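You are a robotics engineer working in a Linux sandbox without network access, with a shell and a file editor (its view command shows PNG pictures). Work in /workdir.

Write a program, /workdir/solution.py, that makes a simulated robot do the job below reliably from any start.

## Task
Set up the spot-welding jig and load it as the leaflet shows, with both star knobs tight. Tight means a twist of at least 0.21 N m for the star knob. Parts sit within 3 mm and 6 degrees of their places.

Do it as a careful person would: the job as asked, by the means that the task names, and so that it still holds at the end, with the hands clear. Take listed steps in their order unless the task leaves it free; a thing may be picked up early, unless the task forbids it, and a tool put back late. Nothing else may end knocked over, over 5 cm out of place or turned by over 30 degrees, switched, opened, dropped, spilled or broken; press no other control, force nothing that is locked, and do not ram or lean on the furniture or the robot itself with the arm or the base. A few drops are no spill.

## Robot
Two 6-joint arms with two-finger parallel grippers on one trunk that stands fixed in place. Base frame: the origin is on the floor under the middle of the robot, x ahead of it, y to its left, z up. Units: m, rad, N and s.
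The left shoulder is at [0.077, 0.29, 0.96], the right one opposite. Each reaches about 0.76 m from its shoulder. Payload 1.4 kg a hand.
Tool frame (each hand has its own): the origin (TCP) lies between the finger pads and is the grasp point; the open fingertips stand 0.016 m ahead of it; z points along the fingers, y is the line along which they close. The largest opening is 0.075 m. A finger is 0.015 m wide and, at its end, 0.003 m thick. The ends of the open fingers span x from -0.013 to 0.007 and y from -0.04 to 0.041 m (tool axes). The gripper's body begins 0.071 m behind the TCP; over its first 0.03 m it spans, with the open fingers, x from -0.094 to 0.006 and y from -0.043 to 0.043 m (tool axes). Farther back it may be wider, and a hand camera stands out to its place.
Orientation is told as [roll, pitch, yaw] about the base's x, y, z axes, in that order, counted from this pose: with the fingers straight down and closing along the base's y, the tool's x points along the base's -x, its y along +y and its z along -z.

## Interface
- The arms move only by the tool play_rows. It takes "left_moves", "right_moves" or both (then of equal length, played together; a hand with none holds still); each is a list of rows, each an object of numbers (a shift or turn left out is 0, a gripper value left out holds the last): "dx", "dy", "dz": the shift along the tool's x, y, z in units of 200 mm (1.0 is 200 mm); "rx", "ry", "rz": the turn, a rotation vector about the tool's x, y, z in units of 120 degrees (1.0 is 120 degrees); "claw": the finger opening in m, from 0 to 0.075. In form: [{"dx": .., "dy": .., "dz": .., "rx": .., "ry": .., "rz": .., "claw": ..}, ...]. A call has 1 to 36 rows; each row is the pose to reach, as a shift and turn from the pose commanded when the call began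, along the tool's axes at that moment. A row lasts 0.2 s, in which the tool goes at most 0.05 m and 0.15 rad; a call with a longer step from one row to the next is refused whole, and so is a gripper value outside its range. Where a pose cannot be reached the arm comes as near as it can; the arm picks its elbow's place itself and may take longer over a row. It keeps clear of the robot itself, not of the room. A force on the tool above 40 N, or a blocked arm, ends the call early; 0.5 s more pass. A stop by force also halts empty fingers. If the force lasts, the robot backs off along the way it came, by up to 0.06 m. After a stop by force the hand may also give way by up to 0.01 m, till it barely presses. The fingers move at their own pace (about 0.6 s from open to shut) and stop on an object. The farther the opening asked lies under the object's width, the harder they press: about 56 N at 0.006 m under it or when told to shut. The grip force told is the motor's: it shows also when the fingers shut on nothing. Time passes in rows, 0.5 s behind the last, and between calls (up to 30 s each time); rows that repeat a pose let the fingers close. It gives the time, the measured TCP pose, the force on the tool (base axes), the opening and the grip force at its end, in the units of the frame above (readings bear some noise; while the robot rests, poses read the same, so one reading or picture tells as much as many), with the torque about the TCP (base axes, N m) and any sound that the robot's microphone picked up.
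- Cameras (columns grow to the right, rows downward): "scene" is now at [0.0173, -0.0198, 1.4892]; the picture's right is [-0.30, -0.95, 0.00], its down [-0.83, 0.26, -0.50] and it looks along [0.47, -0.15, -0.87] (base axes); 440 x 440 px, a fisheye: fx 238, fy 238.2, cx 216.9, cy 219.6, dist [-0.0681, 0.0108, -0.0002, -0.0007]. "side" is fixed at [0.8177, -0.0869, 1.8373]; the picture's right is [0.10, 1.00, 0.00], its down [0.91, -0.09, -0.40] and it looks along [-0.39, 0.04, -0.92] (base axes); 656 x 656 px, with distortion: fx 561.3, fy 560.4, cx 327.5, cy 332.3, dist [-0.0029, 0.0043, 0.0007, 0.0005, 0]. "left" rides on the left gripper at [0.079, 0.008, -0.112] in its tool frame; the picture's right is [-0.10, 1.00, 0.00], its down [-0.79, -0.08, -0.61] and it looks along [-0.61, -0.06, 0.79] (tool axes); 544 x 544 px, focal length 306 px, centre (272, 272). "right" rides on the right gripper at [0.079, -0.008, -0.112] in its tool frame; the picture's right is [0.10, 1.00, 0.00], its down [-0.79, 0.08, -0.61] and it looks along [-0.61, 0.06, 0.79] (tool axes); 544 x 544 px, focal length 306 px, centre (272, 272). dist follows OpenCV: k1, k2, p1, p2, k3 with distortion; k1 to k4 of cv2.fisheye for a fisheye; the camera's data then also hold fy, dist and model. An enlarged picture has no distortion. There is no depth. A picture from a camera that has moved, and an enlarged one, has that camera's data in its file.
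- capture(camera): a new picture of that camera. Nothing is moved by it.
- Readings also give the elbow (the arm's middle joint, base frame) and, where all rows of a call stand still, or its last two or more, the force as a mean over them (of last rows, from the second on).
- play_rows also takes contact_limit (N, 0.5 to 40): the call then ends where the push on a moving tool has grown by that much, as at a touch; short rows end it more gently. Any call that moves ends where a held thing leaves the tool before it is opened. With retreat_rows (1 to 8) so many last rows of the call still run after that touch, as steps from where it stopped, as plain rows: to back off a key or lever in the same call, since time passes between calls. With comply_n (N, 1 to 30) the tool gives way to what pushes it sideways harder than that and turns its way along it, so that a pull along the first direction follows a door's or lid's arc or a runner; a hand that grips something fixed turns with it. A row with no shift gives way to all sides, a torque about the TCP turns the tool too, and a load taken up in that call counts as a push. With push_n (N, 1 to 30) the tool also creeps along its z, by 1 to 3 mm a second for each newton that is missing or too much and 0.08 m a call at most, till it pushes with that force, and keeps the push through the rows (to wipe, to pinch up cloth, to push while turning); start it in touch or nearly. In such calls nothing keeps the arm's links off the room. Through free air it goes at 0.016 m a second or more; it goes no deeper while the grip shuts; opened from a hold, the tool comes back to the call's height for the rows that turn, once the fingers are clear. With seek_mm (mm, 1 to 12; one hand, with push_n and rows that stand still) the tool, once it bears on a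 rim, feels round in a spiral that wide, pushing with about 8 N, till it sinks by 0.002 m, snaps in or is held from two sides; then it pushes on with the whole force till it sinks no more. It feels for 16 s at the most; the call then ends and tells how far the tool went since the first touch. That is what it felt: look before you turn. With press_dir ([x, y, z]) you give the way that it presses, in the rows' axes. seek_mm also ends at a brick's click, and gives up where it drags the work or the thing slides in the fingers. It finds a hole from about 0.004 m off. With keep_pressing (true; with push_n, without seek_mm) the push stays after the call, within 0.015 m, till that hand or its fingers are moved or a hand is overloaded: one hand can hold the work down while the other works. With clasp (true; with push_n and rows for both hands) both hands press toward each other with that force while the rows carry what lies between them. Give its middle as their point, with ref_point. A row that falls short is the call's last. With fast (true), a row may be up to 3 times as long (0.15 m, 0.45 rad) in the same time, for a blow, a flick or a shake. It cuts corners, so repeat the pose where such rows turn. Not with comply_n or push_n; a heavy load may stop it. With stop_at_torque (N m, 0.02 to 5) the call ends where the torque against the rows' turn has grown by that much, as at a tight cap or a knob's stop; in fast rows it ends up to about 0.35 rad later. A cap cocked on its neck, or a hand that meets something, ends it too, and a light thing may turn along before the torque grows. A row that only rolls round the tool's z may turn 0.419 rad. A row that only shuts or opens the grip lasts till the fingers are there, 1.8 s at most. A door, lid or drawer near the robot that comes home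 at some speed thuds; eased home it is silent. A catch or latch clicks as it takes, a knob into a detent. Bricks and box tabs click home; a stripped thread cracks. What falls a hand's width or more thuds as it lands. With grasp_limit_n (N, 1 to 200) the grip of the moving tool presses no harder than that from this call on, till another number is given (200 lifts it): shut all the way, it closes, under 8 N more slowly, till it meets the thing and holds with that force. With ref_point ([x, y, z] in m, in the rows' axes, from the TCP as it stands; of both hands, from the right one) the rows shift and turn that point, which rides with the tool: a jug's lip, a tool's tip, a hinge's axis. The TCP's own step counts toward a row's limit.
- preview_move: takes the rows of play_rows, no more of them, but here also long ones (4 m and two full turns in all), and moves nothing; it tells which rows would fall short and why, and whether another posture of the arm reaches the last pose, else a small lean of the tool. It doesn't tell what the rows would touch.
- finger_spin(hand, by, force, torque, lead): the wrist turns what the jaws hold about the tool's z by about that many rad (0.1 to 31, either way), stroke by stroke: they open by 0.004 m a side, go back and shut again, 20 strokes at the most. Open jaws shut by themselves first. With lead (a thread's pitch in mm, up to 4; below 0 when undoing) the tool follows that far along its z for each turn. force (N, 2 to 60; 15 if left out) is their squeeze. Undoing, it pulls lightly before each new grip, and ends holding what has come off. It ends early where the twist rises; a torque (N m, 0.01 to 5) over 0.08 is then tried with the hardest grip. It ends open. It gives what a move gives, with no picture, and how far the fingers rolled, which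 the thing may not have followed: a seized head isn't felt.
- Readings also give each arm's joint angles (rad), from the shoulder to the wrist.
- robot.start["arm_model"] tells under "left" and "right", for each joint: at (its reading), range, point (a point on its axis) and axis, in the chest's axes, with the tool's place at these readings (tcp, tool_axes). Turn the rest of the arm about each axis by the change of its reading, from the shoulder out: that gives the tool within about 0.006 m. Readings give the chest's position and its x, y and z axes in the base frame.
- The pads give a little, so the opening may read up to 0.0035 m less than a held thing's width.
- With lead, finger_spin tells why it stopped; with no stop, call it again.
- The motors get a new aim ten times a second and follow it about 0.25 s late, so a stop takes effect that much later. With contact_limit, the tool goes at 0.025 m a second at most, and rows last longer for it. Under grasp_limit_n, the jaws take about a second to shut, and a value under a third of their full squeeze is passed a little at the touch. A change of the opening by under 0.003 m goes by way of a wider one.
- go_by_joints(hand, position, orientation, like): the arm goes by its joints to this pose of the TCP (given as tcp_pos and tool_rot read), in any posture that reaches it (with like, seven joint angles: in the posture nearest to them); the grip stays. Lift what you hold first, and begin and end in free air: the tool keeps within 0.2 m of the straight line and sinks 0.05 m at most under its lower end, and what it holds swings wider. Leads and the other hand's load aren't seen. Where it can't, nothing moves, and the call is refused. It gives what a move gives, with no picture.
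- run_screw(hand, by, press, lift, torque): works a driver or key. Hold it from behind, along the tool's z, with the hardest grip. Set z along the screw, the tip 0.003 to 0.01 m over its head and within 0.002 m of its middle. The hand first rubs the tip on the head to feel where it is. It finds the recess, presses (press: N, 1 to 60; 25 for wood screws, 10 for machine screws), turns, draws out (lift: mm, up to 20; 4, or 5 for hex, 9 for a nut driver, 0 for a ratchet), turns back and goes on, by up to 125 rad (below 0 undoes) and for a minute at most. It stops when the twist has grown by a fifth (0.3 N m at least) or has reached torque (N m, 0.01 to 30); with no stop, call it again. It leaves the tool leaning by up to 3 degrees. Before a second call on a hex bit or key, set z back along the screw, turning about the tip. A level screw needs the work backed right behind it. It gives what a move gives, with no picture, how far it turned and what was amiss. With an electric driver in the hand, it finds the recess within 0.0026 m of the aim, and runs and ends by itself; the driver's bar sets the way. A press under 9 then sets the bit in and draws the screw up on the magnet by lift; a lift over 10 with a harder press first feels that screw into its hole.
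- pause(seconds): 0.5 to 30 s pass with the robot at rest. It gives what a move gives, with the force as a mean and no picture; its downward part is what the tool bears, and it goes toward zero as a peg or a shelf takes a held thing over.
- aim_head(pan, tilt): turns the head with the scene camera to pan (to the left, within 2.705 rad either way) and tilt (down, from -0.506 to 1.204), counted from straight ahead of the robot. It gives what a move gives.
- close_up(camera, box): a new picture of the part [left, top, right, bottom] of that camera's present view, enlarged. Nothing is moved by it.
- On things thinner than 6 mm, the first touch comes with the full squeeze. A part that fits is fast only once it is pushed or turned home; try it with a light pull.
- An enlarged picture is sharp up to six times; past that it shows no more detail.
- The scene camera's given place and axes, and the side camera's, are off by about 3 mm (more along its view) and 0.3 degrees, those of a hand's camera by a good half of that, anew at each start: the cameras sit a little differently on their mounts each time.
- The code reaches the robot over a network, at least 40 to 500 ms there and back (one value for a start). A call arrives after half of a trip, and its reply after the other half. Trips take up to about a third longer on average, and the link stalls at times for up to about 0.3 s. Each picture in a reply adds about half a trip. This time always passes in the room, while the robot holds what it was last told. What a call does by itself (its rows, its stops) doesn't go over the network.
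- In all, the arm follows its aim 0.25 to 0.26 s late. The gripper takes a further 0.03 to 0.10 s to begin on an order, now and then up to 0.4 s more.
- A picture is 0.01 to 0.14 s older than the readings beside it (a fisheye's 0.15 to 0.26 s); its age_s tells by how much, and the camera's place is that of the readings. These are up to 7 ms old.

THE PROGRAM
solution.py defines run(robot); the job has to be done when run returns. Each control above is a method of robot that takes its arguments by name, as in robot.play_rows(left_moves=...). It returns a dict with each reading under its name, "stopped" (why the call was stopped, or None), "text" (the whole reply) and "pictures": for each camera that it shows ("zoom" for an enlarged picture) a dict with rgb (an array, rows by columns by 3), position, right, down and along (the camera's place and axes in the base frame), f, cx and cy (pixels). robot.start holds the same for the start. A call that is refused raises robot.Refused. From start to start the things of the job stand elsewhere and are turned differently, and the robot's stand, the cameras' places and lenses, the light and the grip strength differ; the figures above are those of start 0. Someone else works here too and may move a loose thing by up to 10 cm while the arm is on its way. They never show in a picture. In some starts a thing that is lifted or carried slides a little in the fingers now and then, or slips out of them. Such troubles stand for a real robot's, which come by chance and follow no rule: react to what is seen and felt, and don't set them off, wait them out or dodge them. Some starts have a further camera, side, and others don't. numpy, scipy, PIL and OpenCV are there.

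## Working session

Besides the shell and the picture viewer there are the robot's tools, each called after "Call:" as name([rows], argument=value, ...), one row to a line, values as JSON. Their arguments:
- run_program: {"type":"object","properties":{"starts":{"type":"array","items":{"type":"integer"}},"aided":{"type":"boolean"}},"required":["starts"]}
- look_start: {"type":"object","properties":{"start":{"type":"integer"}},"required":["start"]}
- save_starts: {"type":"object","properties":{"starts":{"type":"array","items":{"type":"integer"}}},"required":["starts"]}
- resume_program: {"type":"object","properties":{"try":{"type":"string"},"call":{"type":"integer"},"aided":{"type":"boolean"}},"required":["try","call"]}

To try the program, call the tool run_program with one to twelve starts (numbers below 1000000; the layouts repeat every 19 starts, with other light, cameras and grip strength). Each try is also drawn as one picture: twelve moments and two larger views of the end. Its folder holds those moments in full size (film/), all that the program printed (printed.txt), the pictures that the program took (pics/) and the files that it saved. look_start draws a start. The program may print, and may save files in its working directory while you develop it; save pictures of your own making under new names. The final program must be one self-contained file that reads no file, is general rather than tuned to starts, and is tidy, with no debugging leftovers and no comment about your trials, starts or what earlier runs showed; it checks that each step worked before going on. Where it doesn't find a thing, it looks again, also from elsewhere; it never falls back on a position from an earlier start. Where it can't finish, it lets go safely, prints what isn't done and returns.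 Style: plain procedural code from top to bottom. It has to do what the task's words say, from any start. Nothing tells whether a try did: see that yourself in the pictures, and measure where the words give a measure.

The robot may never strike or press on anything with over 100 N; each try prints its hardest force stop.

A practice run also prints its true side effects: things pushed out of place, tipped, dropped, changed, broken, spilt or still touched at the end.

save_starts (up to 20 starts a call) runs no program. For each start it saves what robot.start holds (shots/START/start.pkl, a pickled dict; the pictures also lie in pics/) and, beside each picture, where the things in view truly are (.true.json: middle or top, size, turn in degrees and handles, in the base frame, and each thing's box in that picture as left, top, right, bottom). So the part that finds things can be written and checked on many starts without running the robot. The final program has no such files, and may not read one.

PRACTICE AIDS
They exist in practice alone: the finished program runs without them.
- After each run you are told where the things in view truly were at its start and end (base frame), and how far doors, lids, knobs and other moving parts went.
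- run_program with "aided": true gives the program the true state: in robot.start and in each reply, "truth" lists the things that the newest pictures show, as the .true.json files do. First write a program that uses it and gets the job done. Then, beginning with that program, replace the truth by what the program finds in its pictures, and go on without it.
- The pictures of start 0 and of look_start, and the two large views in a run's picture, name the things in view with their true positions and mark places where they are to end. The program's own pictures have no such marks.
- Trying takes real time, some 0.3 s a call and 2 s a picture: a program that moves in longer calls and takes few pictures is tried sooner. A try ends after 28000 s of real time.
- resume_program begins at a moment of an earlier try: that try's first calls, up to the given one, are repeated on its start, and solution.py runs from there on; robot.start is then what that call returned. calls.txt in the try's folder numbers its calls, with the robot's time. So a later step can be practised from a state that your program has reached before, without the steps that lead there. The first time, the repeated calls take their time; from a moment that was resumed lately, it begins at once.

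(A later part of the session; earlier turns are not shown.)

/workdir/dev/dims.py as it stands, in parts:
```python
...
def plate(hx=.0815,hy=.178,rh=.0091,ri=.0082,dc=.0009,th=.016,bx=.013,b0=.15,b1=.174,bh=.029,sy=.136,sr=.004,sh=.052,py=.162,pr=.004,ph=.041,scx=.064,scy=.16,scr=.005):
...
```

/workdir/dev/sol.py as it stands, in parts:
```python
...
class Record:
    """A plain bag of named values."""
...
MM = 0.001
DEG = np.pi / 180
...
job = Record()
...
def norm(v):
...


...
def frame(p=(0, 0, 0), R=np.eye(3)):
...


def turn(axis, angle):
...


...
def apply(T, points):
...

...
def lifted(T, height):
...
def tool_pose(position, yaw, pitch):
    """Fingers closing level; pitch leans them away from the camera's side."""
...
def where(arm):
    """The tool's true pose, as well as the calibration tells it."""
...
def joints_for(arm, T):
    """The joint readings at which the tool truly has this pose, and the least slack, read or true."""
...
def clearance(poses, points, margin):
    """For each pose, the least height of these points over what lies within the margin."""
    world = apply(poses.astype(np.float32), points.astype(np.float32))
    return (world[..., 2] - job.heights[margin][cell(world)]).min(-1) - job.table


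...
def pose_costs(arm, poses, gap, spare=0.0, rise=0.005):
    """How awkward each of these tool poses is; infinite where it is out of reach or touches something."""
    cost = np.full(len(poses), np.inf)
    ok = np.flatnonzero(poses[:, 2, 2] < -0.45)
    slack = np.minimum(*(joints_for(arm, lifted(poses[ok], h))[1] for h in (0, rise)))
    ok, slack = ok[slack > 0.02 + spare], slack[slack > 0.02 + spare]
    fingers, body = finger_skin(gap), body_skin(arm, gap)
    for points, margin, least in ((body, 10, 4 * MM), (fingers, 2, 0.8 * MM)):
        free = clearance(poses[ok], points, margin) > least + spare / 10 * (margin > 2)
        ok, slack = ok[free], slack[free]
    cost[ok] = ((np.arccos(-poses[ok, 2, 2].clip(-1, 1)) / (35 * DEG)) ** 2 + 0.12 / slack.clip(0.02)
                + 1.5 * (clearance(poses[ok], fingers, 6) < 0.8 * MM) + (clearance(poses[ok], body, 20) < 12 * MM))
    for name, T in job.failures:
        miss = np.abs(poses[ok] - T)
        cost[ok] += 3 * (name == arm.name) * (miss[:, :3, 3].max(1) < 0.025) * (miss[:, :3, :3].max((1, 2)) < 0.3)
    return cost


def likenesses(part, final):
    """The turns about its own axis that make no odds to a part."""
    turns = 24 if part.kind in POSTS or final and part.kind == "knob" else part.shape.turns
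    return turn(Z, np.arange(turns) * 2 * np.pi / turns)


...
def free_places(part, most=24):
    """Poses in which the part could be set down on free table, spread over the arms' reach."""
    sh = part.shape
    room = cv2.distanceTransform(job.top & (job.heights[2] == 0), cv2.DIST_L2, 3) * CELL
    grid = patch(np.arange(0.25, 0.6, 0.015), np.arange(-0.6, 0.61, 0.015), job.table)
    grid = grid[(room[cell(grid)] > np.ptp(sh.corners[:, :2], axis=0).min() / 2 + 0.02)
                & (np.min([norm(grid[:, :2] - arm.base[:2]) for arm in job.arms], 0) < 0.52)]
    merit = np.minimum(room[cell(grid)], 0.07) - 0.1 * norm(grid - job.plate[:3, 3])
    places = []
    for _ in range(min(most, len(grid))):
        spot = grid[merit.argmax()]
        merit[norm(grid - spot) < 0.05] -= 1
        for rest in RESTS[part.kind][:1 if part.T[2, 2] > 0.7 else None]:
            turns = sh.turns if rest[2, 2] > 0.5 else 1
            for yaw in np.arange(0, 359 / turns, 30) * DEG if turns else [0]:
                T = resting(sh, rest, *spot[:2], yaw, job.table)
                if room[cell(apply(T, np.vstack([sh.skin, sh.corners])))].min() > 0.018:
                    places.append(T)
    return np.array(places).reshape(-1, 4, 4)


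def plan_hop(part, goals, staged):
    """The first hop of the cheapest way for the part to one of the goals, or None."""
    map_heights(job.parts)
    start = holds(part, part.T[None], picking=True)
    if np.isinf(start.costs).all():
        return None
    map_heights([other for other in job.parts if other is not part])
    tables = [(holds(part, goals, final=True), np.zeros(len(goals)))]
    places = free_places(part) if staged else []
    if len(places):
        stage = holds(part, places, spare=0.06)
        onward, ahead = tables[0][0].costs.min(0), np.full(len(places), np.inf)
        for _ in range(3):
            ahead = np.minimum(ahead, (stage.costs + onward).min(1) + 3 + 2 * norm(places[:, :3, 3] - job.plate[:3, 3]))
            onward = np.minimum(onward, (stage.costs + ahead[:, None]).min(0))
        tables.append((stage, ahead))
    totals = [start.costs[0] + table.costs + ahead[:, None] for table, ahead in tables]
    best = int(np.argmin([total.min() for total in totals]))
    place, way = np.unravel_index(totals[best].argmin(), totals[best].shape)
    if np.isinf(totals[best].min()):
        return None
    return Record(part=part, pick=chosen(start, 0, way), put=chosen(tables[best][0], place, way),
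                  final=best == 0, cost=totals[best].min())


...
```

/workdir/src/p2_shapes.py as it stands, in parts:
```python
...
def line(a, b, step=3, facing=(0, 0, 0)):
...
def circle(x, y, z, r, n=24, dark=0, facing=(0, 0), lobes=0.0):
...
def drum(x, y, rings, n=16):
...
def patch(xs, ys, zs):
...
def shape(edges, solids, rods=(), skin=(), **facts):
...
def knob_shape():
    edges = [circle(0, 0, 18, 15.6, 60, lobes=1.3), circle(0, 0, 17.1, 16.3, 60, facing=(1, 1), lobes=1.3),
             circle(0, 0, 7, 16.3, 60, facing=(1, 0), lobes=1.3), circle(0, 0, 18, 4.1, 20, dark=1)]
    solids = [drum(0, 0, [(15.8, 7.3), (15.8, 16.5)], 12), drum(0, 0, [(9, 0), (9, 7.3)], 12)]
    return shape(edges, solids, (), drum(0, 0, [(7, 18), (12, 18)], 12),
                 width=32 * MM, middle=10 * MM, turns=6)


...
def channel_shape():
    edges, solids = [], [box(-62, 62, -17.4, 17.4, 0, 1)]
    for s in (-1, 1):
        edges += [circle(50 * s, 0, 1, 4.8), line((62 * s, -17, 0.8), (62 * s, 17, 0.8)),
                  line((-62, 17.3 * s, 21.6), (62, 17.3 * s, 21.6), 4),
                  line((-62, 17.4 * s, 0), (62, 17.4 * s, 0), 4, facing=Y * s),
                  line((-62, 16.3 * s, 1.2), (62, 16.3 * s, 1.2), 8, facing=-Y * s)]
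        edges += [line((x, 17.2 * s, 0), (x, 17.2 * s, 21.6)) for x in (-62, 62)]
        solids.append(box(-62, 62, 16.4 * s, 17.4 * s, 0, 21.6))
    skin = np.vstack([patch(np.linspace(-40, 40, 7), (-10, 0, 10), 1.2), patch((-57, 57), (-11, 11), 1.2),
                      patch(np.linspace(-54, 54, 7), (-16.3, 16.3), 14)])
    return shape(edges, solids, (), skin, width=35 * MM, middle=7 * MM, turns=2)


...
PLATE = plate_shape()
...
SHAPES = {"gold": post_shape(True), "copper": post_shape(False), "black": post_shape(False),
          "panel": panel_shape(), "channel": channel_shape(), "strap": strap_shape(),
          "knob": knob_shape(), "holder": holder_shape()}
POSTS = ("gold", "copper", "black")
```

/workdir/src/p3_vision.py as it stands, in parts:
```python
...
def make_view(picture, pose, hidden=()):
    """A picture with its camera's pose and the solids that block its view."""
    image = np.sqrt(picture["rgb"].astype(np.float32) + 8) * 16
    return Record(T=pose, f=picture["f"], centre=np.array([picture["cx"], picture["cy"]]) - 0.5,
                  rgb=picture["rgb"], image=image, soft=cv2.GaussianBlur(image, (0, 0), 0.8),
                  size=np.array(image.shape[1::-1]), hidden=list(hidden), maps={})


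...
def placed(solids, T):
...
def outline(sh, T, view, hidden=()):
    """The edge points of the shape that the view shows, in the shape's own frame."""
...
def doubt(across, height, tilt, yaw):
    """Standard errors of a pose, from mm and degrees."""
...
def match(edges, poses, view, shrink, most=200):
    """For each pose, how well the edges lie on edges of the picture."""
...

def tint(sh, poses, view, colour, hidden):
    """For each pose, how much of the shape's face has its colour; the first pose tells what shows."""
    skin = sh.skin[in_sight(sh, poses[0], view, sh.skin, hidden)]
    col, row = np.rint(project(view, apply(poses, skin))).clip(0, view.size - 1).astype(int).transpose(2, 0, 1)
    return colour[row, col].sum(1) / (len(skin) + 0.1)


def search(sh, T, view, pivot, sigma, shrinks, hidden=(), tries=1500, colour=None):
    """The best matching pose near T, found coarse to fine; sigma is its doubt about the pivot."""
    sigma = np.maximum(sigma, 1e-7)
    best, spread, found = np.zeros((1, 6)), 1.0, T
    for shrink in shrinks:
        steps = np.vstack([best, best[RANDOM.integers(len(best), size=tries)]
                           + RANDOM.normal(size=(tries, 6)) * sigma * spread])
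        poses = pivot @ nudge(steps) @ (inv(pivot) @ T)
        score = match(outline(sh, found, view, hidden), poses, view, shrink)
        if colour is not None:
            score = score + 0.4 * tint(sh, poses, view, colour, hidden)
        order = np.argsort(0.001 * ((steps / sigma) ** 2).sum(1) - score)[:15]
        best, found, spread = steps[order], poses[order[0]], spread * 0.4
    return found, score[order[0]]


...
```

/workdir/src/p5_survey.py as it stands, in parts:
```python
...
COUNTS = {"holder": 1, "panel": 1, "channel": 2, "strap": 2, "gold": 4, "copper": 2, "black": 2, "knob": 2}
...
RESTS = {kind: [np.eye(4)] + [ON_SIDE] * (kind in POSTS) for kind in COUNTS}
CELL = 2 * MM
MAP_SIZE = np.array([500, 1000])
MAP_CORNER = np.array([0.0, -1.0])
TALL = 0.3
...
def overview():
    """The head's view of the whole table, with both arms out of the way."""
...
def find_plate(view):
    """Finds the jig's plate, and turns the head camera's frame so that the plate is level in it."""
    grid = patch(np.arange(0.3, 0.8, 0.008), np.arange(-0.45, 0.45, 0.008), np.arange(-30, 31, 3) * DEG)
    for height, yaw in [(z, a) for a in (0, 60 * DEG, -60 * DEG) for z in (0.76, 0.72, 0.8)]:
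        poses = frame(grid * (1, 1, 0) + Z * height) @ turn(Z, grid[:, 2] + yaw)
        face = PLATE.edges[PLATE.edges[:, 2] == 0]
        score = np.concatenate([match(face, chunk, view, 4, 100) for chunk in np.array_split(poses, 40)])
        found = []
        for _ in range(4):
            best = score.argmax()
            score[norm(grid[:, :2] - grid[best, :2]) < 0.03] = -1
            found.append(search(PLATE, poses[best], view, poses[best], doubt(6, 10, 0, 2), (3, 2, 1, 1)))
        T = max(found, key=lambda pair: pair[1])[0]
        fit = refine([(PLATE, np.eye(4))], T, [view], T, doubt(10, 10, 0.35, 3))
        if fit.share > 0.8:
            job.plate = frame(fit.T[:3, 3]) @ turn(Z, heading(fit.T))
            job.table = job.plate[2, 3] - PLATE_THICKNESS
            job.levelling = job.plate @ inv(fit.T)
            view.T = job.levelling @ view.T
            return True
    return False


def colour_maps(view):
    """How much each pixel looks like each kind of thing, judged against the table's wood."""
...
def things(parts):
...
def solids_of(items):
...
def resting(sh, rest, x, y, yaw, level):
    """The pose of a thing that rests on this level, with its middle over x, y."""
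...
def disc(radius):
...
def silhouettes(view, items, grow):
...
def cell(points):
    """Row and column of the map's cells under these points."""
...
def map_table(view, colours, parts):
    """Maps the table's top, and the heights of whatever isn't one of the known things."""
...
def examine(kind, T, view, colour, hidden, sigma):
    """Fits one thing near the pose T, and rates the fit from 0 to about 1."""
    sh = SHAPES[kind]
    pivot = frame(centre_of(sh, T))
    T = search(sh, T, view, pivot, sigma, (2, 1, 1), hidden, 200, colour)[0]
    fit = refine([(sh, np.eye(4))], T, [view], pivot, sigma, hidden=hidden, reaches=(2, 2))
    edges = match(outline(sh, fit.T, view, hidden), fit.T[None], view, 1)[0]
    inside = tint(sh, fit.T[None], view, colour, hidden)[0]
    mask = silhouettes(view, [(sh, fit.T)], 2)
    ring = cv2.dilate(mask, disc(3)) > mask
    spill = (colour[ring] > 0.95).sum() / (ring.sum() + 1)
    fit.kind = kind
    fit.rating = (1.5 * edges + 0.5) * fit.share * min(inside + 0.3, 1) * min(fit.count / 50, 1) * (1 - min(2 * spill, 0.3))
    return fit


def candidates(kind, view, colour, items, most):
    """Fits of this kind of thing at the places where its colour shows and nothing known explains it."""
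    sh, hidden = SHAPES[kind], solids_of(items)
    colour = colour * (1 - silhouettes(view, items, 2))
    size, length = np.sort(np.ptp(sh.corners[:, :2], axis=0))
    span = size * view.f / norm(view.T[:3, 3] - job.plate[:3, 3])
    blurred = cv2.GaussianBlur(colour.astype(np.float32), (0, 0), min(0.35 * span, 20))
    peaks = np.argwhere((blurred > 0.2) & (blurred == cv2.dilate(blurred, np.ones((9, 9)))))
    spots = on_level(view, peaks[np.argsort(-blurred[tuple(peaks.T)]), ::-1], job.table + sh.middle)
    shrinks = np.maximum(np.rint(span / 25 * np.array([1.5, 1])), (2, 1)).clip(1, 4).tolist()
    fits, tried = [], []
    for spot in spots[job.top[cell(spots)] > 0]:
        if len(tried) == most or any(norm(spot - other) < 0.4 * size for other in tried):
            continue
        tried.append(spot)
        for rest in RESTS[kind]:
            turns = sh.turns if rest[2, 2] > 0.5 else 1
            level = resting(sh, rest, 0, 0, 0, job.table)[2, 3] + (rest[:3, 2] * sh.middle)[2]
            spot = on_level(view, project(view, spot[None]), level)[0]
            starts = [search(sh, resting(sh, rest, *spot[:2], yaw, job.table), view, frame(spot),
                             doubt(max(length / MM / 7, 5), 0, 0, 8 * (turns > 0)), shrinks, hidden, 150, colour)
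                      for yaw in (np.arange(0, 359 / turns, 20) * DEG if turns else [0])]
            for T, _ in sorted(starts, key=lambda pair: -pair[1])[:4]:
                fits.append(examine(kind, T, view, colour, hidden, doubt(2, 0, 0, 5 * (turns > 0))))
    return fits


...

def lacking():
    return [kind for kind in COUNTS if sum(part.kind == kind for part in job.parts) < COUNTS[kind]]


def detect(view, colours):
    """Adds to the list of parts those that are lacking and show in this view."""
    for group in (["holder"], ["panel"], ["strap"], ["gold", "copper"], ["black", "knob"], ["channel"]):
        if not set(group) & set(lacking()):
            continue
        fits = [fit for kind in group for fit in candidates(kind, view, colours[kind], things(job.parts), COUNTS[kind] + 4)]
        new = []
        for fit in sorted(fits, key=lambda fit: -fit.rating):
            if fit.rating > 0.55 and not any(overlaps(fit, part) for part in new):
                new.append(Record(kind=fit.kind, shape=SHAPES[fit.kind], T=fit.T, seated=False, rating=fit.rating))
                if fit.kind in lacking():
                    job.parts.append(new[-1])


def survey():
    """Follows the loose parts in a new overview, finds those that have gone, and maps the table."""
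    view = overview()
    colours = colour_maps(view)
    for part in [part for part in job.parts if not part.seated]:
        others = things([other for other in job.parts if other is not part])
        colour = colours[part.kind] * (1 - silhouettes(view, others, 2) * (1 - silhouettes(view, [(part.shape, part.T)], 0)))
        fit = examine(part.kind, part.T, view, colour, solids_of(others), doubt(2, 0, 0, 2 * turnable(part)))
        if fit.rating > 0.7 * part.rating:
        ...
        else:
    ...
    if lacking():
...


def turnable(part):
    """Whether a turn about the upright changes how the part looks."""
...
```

```bash
cd /workdir; python3 - <<'EOF'
import re
def sub(p,pairs):
    s=open(p).read()
    for a,b in pairs:
        assert a in s,(p,a)
        s=s.replace(a,b)
    open(p,'w').write(s)
sub('src/p2_shapes.py',[
("""circle(0, 0, 7, 16.3, 60, facing=(1, 0), lobes=1.3), circle(0, 0, 18, 4.1, 20, dark=1)]
""","""circle(0, 0, 7, 16.3, 60, facing=(1, 0), lobes=1.3), circle(0, 0, 18, 4.1, 20, dark=1),
             circle(0, 0, 7, 16.3, 60, facing=(-0.2, -1), lobes=1.3), circle(0, 0, 0, 9, 30, facing=(0, -1)),
             circle(0, 0, 0, 4.1, 20, dark=-1, facing=(0, -1))]
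"""),
("""    return shape(edges, solids, (), drum(0, 0, [(7, 18), (12, 18)], 12),
                 width=32 * MM, middle=10 * MM, turns=6)""","""    skin = drum(0, 0, [(7, 18), (12, 18), (16, 12), (12, 7.2), (6.5, 0)], 12)
    return shape(edges, solids, [(0, 0, 9, 0, 7)], skin, width=32 * MM, middle=10 * MM, turns=6)"""),
("""                  line((-62, 16.3 * s, 1.2), (62, 16.3 * s, 1.2), 8, facing=-Y * s)]
""","""                  line((-62, 16.3 * s, 1.2), (62, 16.3 * s, 1.2), 8, facing=-Y * s),
                  line((-62, 17.4 * s, 0), (62, 17.4 * s, 0), 4, facing=-Z), circle(50 * s, 0, 0, 4.8, facing=(0, -1))]
"""),
("patch(np.linspace(-54, 54, 7), (-16.3, 16.3), 14)])","patch(np.linspace(-54, 54, 7), (-17.5, -16.3, 16.3, 17.5), 14), patch(np.linspace(-40, 40, 7), (-9, 9), -0.1)])"),
])
sub('src/p3_vision.py',[
("def search(sh, T, view, pivot, sigma, shrinks, hidden=(), tries=1500, colour=None):","def search(sh, T, views, pivot, sigma, shrinks, hidden=(), tries=1500, colour=None):"),
("""        score = match(outline(sh, found, view, hidden), poses, view, shrink)
""","""        score = np.mean([match(outline(sh, found, view, hidden), poses, view, shrink * view.zoom) for view in views], 0)
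"""),
("tint(sh, poses, view, colour, hidden)\n        order","tint(sh, poses, views[0], colour, hidden)\n        order"),
("hidden=list(hidden), maps={})","hidden=list(hidden), maps={}, zoom=1)"),
])
sub('src/p5_survey.py',[
("search(PLATE, poses[best], view,","search(PLATE, poses[best], [view],"),
("search(sh, T, view, pivot","search(sh, T, [view], pivot"),
("job.table), view, frame(spot),","job.table), [view], frame(spot),"),
("""                new.append(Record(kind=fit.kind, shape=SHAPES[fit.kind], T=fit.T, seated=False, rating=fit.rating))
""","""                new.append(new_part(fit.kind, fit.T, fit.rating))
"""),
("def lacking():",'''def new_part(kind, T, rating):
    """A part that has been whole before is in doubt when found anew: it may have fallen any way up."""
    return Record(kind=kind, shape=SHAPES[kind], T=T, rating=rating, seated=False, tight=False, sure=kind not in job.whole)


def lacking():'''),
])
s=open('src/p5_survey.py').read()
a=s.index('def survey():'); b=s.index('def turnable(')
s=s[:a]+'''def changes(view, before):
    """Where an overview differs from an earlier one."""
    ratio = np.log(view.soft / before.soft)
    return np.abs(ratio - np.median(ratio[::4, ::4], (0, 1))).max(2) > 0.07


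def reexamine(part, sigma):
    others = things(others_than(part))
    covered = silhouettes(job.view, others, 2) > silhouettes(job.view, [(part.shape, part.T)], 0)
    return examine(part.kind, part.T, job.view, job.colours[part.kind] * ~covered, solids_of(others), sigma)


def survey():
    """Follows the loose parts in a new overview, finds those that have gone, and maps the table."""
    before, job.view = job.view, overview()
    job.colours, changed = colour_maps(job.view), changes(job.view, before)
    for part in [part for part in job.parts if not part.seated]:
        if part is job.handled or changed[silhouettes(job.view, [(part.shape, part.T)], 2) > 0].mean() > 0.03:
            fit = reexamine(part, doubt(2, 0, 0, 2 * turnable(part)))
            if fit.rating > min(0.7 * part.rating, 0.65) and fit.share > 0.7:
                part.T, part.rating = fit.T, fit.rating
            else:
                job.parts.remove(part)
    if lacking():
        map_table(job.view, job.colours, job.parts)
        detect(job.view, job.colours)
    map_table(job.view, job.colours, job.parts)
    for kind in set(COUNTS) - set(lacking()):
        if all(part.sure for part in job.parts if part.kind == kind):
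            job.whole[kind] = job.view
    job.handled = None
    map_heights(job.parts)


def others_than(part):
    return [other for other in job.parts if other is not part]


'''+s[b:]
open('src/p5_survey.py','w').write(s)
EOF
cat > src/p6_plan.py <<'EOF'
# ---------------------------------------------------------------- planning grasps and hops

HOVER = 45 * MM
FINGER_ROOM = 6.5 * MM
SWEEP = 45 * DEG
KNOB_TRAVEL = 7.8 * MM
PITCHES = (-30, -20, -10, 0, 10, 20, 27, 34, 40, 44, 47, 50, 53, 56, 60)


def finger_skin(gap):
    points = []
    for z in (16.5, 12, 7, 1, -6, -14, -23, -33, -45, -58):
        far = min(-3 - 0.72 * (16.5 - z), -7.5)
        ys = gap / MM / 2 + np.array([0, 3.5 + max(0, 6 - z) / 3])
        points.append(patch(np.linspace(far, 7.5, int((7.5 - far) / 8) + 2), np.r_[ys, -ys], z))
    return np.vstack(points) * MM


def body_skin(arm, gap):
    half = max(45, gap / MM / 2 + 28)
    rail = patch(np.linspace(-94, 8, 6), np.linspace(-half, half, 6), (-69, -95))
    motor = drum(-44, 0, [(38, -125), (38, -160), (45, -200), (45, -240)], 10)
    camera = apply(arm.mount, patch((-23, -8, 8, 23), (-11, 11), (-37, -20, -3)) * MM)
    return np.vstack([rail * MM, patch(-90, (-30, 0, 30), -52) * MM, motor * MM, camera])


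def map_heights(parts, strange=True):
    """The heights over the table of the jig, these parts, strange things and the robot, widened by several margins."""
    heights = job.strange * np.float32(strange)
    for sh, T in things(parts):
        for hull, faces in zip(sh.hulls, placed(sh.solids, T)):
            area = tuple(slice(max(i.min() - 1, 0), min(i.max() + 2, n)) for i, n in zip(cell(apply(T, hull)), MAP_SIZE))
            xy = np.mgrid[area].transpose(1, 2, 0) * CELL + MAP_CORNER
            up = np.where(np.abs(faces[:, 2]) < 1e-3, 1e-3, faces[:, 2])
            z = (MM - faces[:, 3] - xy @ faces[:, :2].T) / up
            top, bottom = z[..., up > 0].min(-1), z[..., up < 0].max(-1)
            heights[area] = np.maximum(heights[area], (top > bottom) * (top - MM - job.table))
    heights[:72, 350:650] = heights[:80, 410:590] = 2 * TALL
    for arm in job.arms:
        cv2.circle(heights, [int(i) for i in cell(arm.base)[::-1]], 45, 2 * TALL, -1)
    job.heights = {margin: cv2.dilate(heights, disc(margin / 2)) for margin in (2, 6, 10, 20)}


def clearance(poses, points, margin):
    """For each pose, the least height of these points over what lies within the margin."""
    world = apply(poses.astype(np.float32), points.astype(np.float32))
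    return (world[..., 2] - job.heights[margin][cell(world)]).min(-1) - job.table


def tip_depth(pitch):
    return (16.5 * np.cos(pitch) + 7.5 * abs(np.sin(pitch))) * MM


def make_grasp(G, width, cost, odd=False):
    """G is the tool's pose on the part. An odd grasp serves only to get the part to a better place."""
    return Record(G=G, width=width * MM, cost=cost, odd=odd, slants=[])


def usual_grasps(kind):
    """Ways to hold a part that rests as it should, each with ways to come at it aslant.

    A part that is taken aslant tips over to the pads as they close.
    """
    if kind in POSTS:
        spots = [(28, a) for a in PITCHES + (-120, -110, -90, -70, -60, -34, 70, 90, 110, 120)] + [(35, a) for a in PITCHES[-6:]]
        return [make_grasp(tool_pose(Z * z * MM, 0, a * DEG) @ frame(-Z * 9 * MM), 25, (-70 < a < -5) + (z > 30) / 2)
                for z, a in spots]
    faces = {"knob": [(0, 31, 4, 18, 20), (0, 31, 11, 18, 0)], "strap": [(0, 26, 2.5, 12, 14)], "panel": [(0, 26, 4, 19.3, 0)],
             "channel": [(0, 35, 3, 21.6, 20), (16.9, 1.2, 7, 21.6, 42), (-16.9, 1.2, 7, 21.6, 42)]}[kind]
    along = {"knob": (0, -5), "strap": (-12, 12, -30, 30), "panel": (0, -25, 25), "channel": (0, -25, 25, -48, 48)}[kind]
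    grasps = []
    for x, (y, width, floor, top, most) in [(x, face) for x in along for face in faces]:
        for pitch, flip in [(a * DEG, flip) for a in PITCHES for flip in (0, np.pi)[:1 + (kind == "strap")]]:
            height = floor * MM + tip_depth(pitch)
            back = (height - (floor + top) / 2 * MM - 2 * MM) * np.tan(pitch) * np.cos(flip)
            G = tool_pose((x * MM - back, y * MM, height), flip, pitch)
            cost = ((width < 5) + (x / 40) ** 2 + abs(x) / 5 * (kind == "knob")) / 2
            grasps.append(make_grasp(G, width, cost + (floor > 10), odd=floor > 10))
            for a, side in [(a, side) for a in np.linspace(0, most, 4)[1:] * DEG for side in (-1, 1) if most]:
                low = 2 + 10 * np.sin(a)
                span = width * np.cos(a) + (top - low) * np.sin(a)
                tips = (0, y + side * (span * np.cos(a) - width) / 2, low + span * np.sin(a) / 2)
                tip = frame(np.array(tips) * MM) @ turn(X, side * a) @ frame(np.array((0, -y, -floor)) * MM)
                grasps[-1].slants.append((tip @ G, span * MM, 0.5 + a / (20 * DEG)))
    return grasps


def odd_grasps(kind):
    """Ways to hold a part from all round, closing along its y or its z."""
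    length = 56 if kind == "gold" else 42
    sections = {"knob": [(0, 12.6, 0, 31), (0, 9, 90, 18)],
                "strap": [(x, 6, *side) for x in (0, -26, 26) for side in ((0, 26), (90, 12))],
                "channel": [(x, 11, *side) for x in (0, -40, 40) for side in ((0, 35), (90, 21.6))],
                "panel": [(x, 11, 0, 26) for x in (0, -40, 40)]}.get(
        kind, [(0, 28, 0, 25), (0, 20, 0, 25), (0, 36, 0, 25), (0, 6, 0, 16), (0, length / 2, 90, length)])
    return [make_grasp(frame(np.array((x, 0, z)) * MM) @ turn(X, side * DEG) @ turn(Y, a * DEG) @ turn(Z, flip)
                       @ frame(-Z * depth * MM), width, 2 + abs(x) / 40 + depth / 10 + (width < 17), odd=True)
            for x, z, side, width in sections for a in range(0, 360, 20) for flip in (0, np.pi) for depth in (7, 13)]


def pose_costs(arm, poses, gap, spare=0.0, rise=0.005):
    """How awkward each of these tool poses is; infinite where it is out of reach or touches something."""
    cost = np.full(len(poses), np.inf)
    ok = np.flatnonzero(poses[:, 2, 2] < -0.45)
    if len(ok) == 0:
        return cost
    slack = np.minimum(*(joints_for(arm, lifted(poses[ok], h))[1] for h in (0, rise)))
    ok, slack = ok[slack > 0.02 + spare], slack[slack > 0.02 + spare]
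    if len(ok) == 0:
        return cost
    fingers, body = finger_skin(gap), body_skin(arm, gap)
    for points, margin, least in ((body, 10, 4 * MM), (fingers, 2, 0.5 * MM)):
        free = clearance(poses[ok], points, margin) > least + spare / 10 * (margin > 2)
        ok, slack = ok[free], slack[free]
    cost[ok] = ((np.arccos(-poses[ok, 2, 2].clip(-1, 1)) / (35 * DEG)) ** 2 + 0.12 / slack.clip(0.02)
                + 1.5 * (clearance(poses[ok], fingers, 6) < 0.5 * MM) + (clearance(poses[ok], body, 20) < 12 * MM))
    for name, T in job.failures:
        miss = np.abs(poses[ok] - T)
        cost[ok] += 3 * (name == arm.name) * (miss[:, :3, 3].max(1) < 0.025) * (miss[:, :3, :3].max((1, 2)) < 0.3)
    return cost


# A part is held for a purpose: to "pick" it up, "stage" it on the table, "tip" it over, "seat" it or "screw" it.

def likenesses(part, purpose):
    """The turns about its own axis that make no odds to a part."""
    turns = 24 if part.kind in POSTS or (part.kind, purpose) == ("knob", "seat") else part.shape.turns
    return turn(Z, np.arange(turns) * 2 * np.pi / turns)


def holding_costs(arm, kind, poses, G, gap, purpose, spare):
    """The costs for a tool that holds a part at these poses. On the jig, it has to come straight down,
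    and to be free to turn a knob both ways."""
    cost = pose_costs(arm, poses @ G, gap, spare, 0.03 if purpose == "seat" else 0.005)
    for a in (-SWEEP, SWEEP) if kind == "knob" and purpose in ("seat", "screw") else ():
        ok = np.isfinite(cost)
        low = lifted(poses[ok], -KNOB_TRAVEL * (purpose == "seat"))
        cost[ok] = np.maximum(cost[ok], pose_costs(arm, low @ turn(Z, a) @ G, gap, spare))
    return cost


def holds(part, places, ways, purpose):
    """For each place of the part and each way to hold it (an arm and a grasp): the least cost, and how to have it."""
    poses = places[:, None] @ likenesses(part, purpose)
    costs, choices = [], []
    for arm, grasp in ways:
        options = [(grasp.G, grasp.width, 0)] + grasp.slants * (purpose == "pick")
        lean = np.abs(poses[..., 2, :3] @ grasp.G[:3, 1])
        most = {"pick": 0.7 if grasp.odd else 0.13, "stage": 0.13, "tip": 0.3 if part.kind in POSTS else 0.9}
        able = lean < most.get(purpose, 0 if grasp.odd else 0.13)
        cost = np.full((len(options),) + able.shape, np.inf)
        for i, (G, span, extra) in enumerate(options):
            cost[i][able] = holding_costs(arm, part.kind, poses[able], G, span + 2 * FINGER_ROOM, purpose, 0.06 * (purpose == "stage"))
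            cost[i] += extra + grasp.cost + 3 * lean ** 2
        cost = cost.transpose(1, 0, 2).reshape(len(places), -1)
        costs.append(cost.min(1))
        choices.append((arm, grasp, options, cost.argmin(1)))
    return Record(poses=poses, costs=np.array(costs).T, choices=choices, purpose=purpose)


def chosen(table, place, way):
    arm, grasp, options, best = table.choices[way]
    option, likeness = divmod(best[place], table.poses.shape[1])
    G, span, _ = options[option]
    return Record(arm=arm, grasp=grasp, T=table.poses[place, likeness], G=G, gap=span + 2 * FINGER_ROOM, purpose=table.purpose)


def free_places(part, rests, most, margin=0.018):
    """Poses in which the part could be set down on free table, spread over the arms' reach."""
    sh = part.shape
    room = cv2.distanceTransform(job.top & (job.heights[2] == 0), cv2.DIST_L2, 3) * CELL
    grid = patch(np.arange(0.25, 0.6, 0.015), np.arange(-0.6, 0.61, 0.015), job.table)
    grid = grid[(room[cell(grid)] > np.ptp(sh.corners[:, :2], axis=0).min() / 2 + margin)
                & (np.min([norm(grid[:, :2] - arm.base[:2]) for arm in job.arms], 0) < 0.52)]
    merit = np.minimum(room[cell(grid)], 0.05 + margin) - 0.1 * norm(grid - job.plate[:3, 3])
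    places = []
    for _ in range(min(most, len(grid))):
        spot = grid[merit.argmax()]
        merit[norm(grid - spot) < 0.05] -= 1
        for rest in rests:
            turns = sh.turns if rest[2, 2] > 0.99 else 1
            for yaw in np.arange(0, 359 / turns, 30) * DEG if turns else [0]:
                T = resting(sh, rest, *spot[:2], yaw, job.table)
                if room[cell(apply(T, np.vstack([sh.skin, sh.corners])))].min() > margin:
                    places.append(T)
    return np.array(places).reshape(-1, 4, 4)


def ways_to_hold(grasps):
    return [(arm, grasp) for arm in job.arms if len(arm.sightings) >= 3 for grasp in grasps]


def plan_hop(part, goals, effort):
    """The first hop of the cheapest way for the part to one of the goals, or None.

    With more effort it may go by way of the table (1), and be taken by an odd grasp or be tipped over (2).
    """
    map_heights(job.parts)
    ways = ways_to_hold(USUAL_GRASPS[part.kind])
    if effort == 2:
        odd = ways_to_hold(ODD_GRASPS[part.kind])
        costs = holds(part, part.T[None], odd, "pick").costs[0]
        ways += [odd[i] for i in np.argsort(costs)[:80] if costs[i] < np.inf]
    start = holds(part, part.T[None], ways, "pick")
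    if np.isinf(start.costs).all():
        return None
    map_heights(others_than(part))
    tables = [(holds(part, goals, ways, "seat"), np.zeros(len(goals)))]
    places = free_places(part, RESTS[part.kind][:1 if part.T[2, 2] > 0.9 else None], 24) if effort else []
    if len(places):
        stage = holds(part, places, ways, "stage")
        onward, ahead = tables[0][0].costs.min(0), np.full(len(places), np.inf)
        for _ in range(3):
            ahead = np.minimum(ahead, (stage.costs + onward).min(1) + 3 + 2 * norm(places[:, :3, 3] - job.plate[:3, 3]))
            onward = np.minimum(onward, (stage.costs + ahead[:, None]).min(0))
        tables.append((stage, ahead))
    totals = [start.costs[0] + table.costs + ahead[:, None] for table, ahead in tables]
    if effort == 2 and min(total.min() for total in totals) == np.inf:
        places = lifted(free_places(part, turn(X, np.array([15, 30, 50, 70, 90, 110, 125]) * DEG), 4, 0.035), 5 * MM)
        places = np.vstack([places] + [places @ turn(Z, np.pi)] * (part.kind == "strap"))
        if len(places):
            tables.append((holds(part, places, ways, "tip"), 10 + 12 * np.arccos(places[:, 2, 2])))
            totals.append(start.costs[0] + tables[-1][0].costs + tables[-1][1][:, None])
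    best = int(np.argmin([total.min() for total in totals]))
    place, way = np.unravel_index(totals[best].argmin(), totals[best].shape)
    if np.isinf(totals[best].min()):
        return None
    return Record(part=part, pick=chosen(start, 0, way), put=chosen(tables[best][0], place, way), cost=totals[best].min())


USUAL_GRASPS = {kind: usual_grasps(kind) for kind in COUNTS if kind != "holder"}
ODD_GRASPS = {kind: odd_grasps(kind) for kind in USUAL_GRASPS}


EOF
python3 - <<'EOF'
p='/workdir/src/p6_plan.py'; s=open(p).read().rstrip('\n')+'\n\n\n'; open(p,'w').write(s)
EOF
tail -c 200 src/p5_survey.py | cat -A | tail -4
```

```text
    """Whether a turn about the upright changes how the part looks."""$
    return part.shape.turns > 0 or abs(part.T[2, 2]) < 0.7$
$
$
```

```bash
cd /workdir && ls && wc -l src/*.py dev/*.py
```

```text
build.py
dbg
dev
lst.py
mkres.py
mont.py
old
pics
runs
shots
solution.py
src
start0
v
    90 src/p1_geom.py
   151 src/p2_shapes.py
   184 src/p3_vision.py
   249 src/p4_arm.py
   262 src/p5_survey.py
   234 src/p6_plan.py
   349 src/p7_act.py
    10 dev/_res.py
    33 dev/base0.py
    31 dev/cal1.py
    34 dev/cal2.py
    28 dev/cases.py
     8 dev/dbg.py
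    79 dev/debug.py
    87 dev/dims.py
   134 dev/eng.py
    36 dev/exp1.py
    37 dev/exp2.py
    19 dev/exp3.py
    30 dev/exp4.py
    16 dev/exp5.py
    18 dev/fr1.py
    32 dev/kin0.py
    12 dev/lg.py
    21 dev/m1.py
     1 dev/only.py
     9 dev/plot.py
    25 dev/proxy.py
     8 dev/room.py
    50 dev/rr.py
    14 dev/shp.py
  1443 dev/sol.py
     9 dev/t1.py
     8 dev/t10.py
    15 dev/t11.py
    41 dev/t12.py
    17 dev/t13.py
    10 dev/t14.py
    15 dev/t15.py
     3 dev/t16.py
    18 dev/t17.py
    12 dev/t18.py
    19 dev/t19.py
    22 dev/t2.py
    21 dev/t3.py
    42 dev/t4.py
    14 dev/t5.py
    20 dev/t6.py
    20 dev/t7.py
    27 dev/t8.py
    14 dev/t9.py
    20 dev/tt.py
    11 dev/util.py
  4112 total
```

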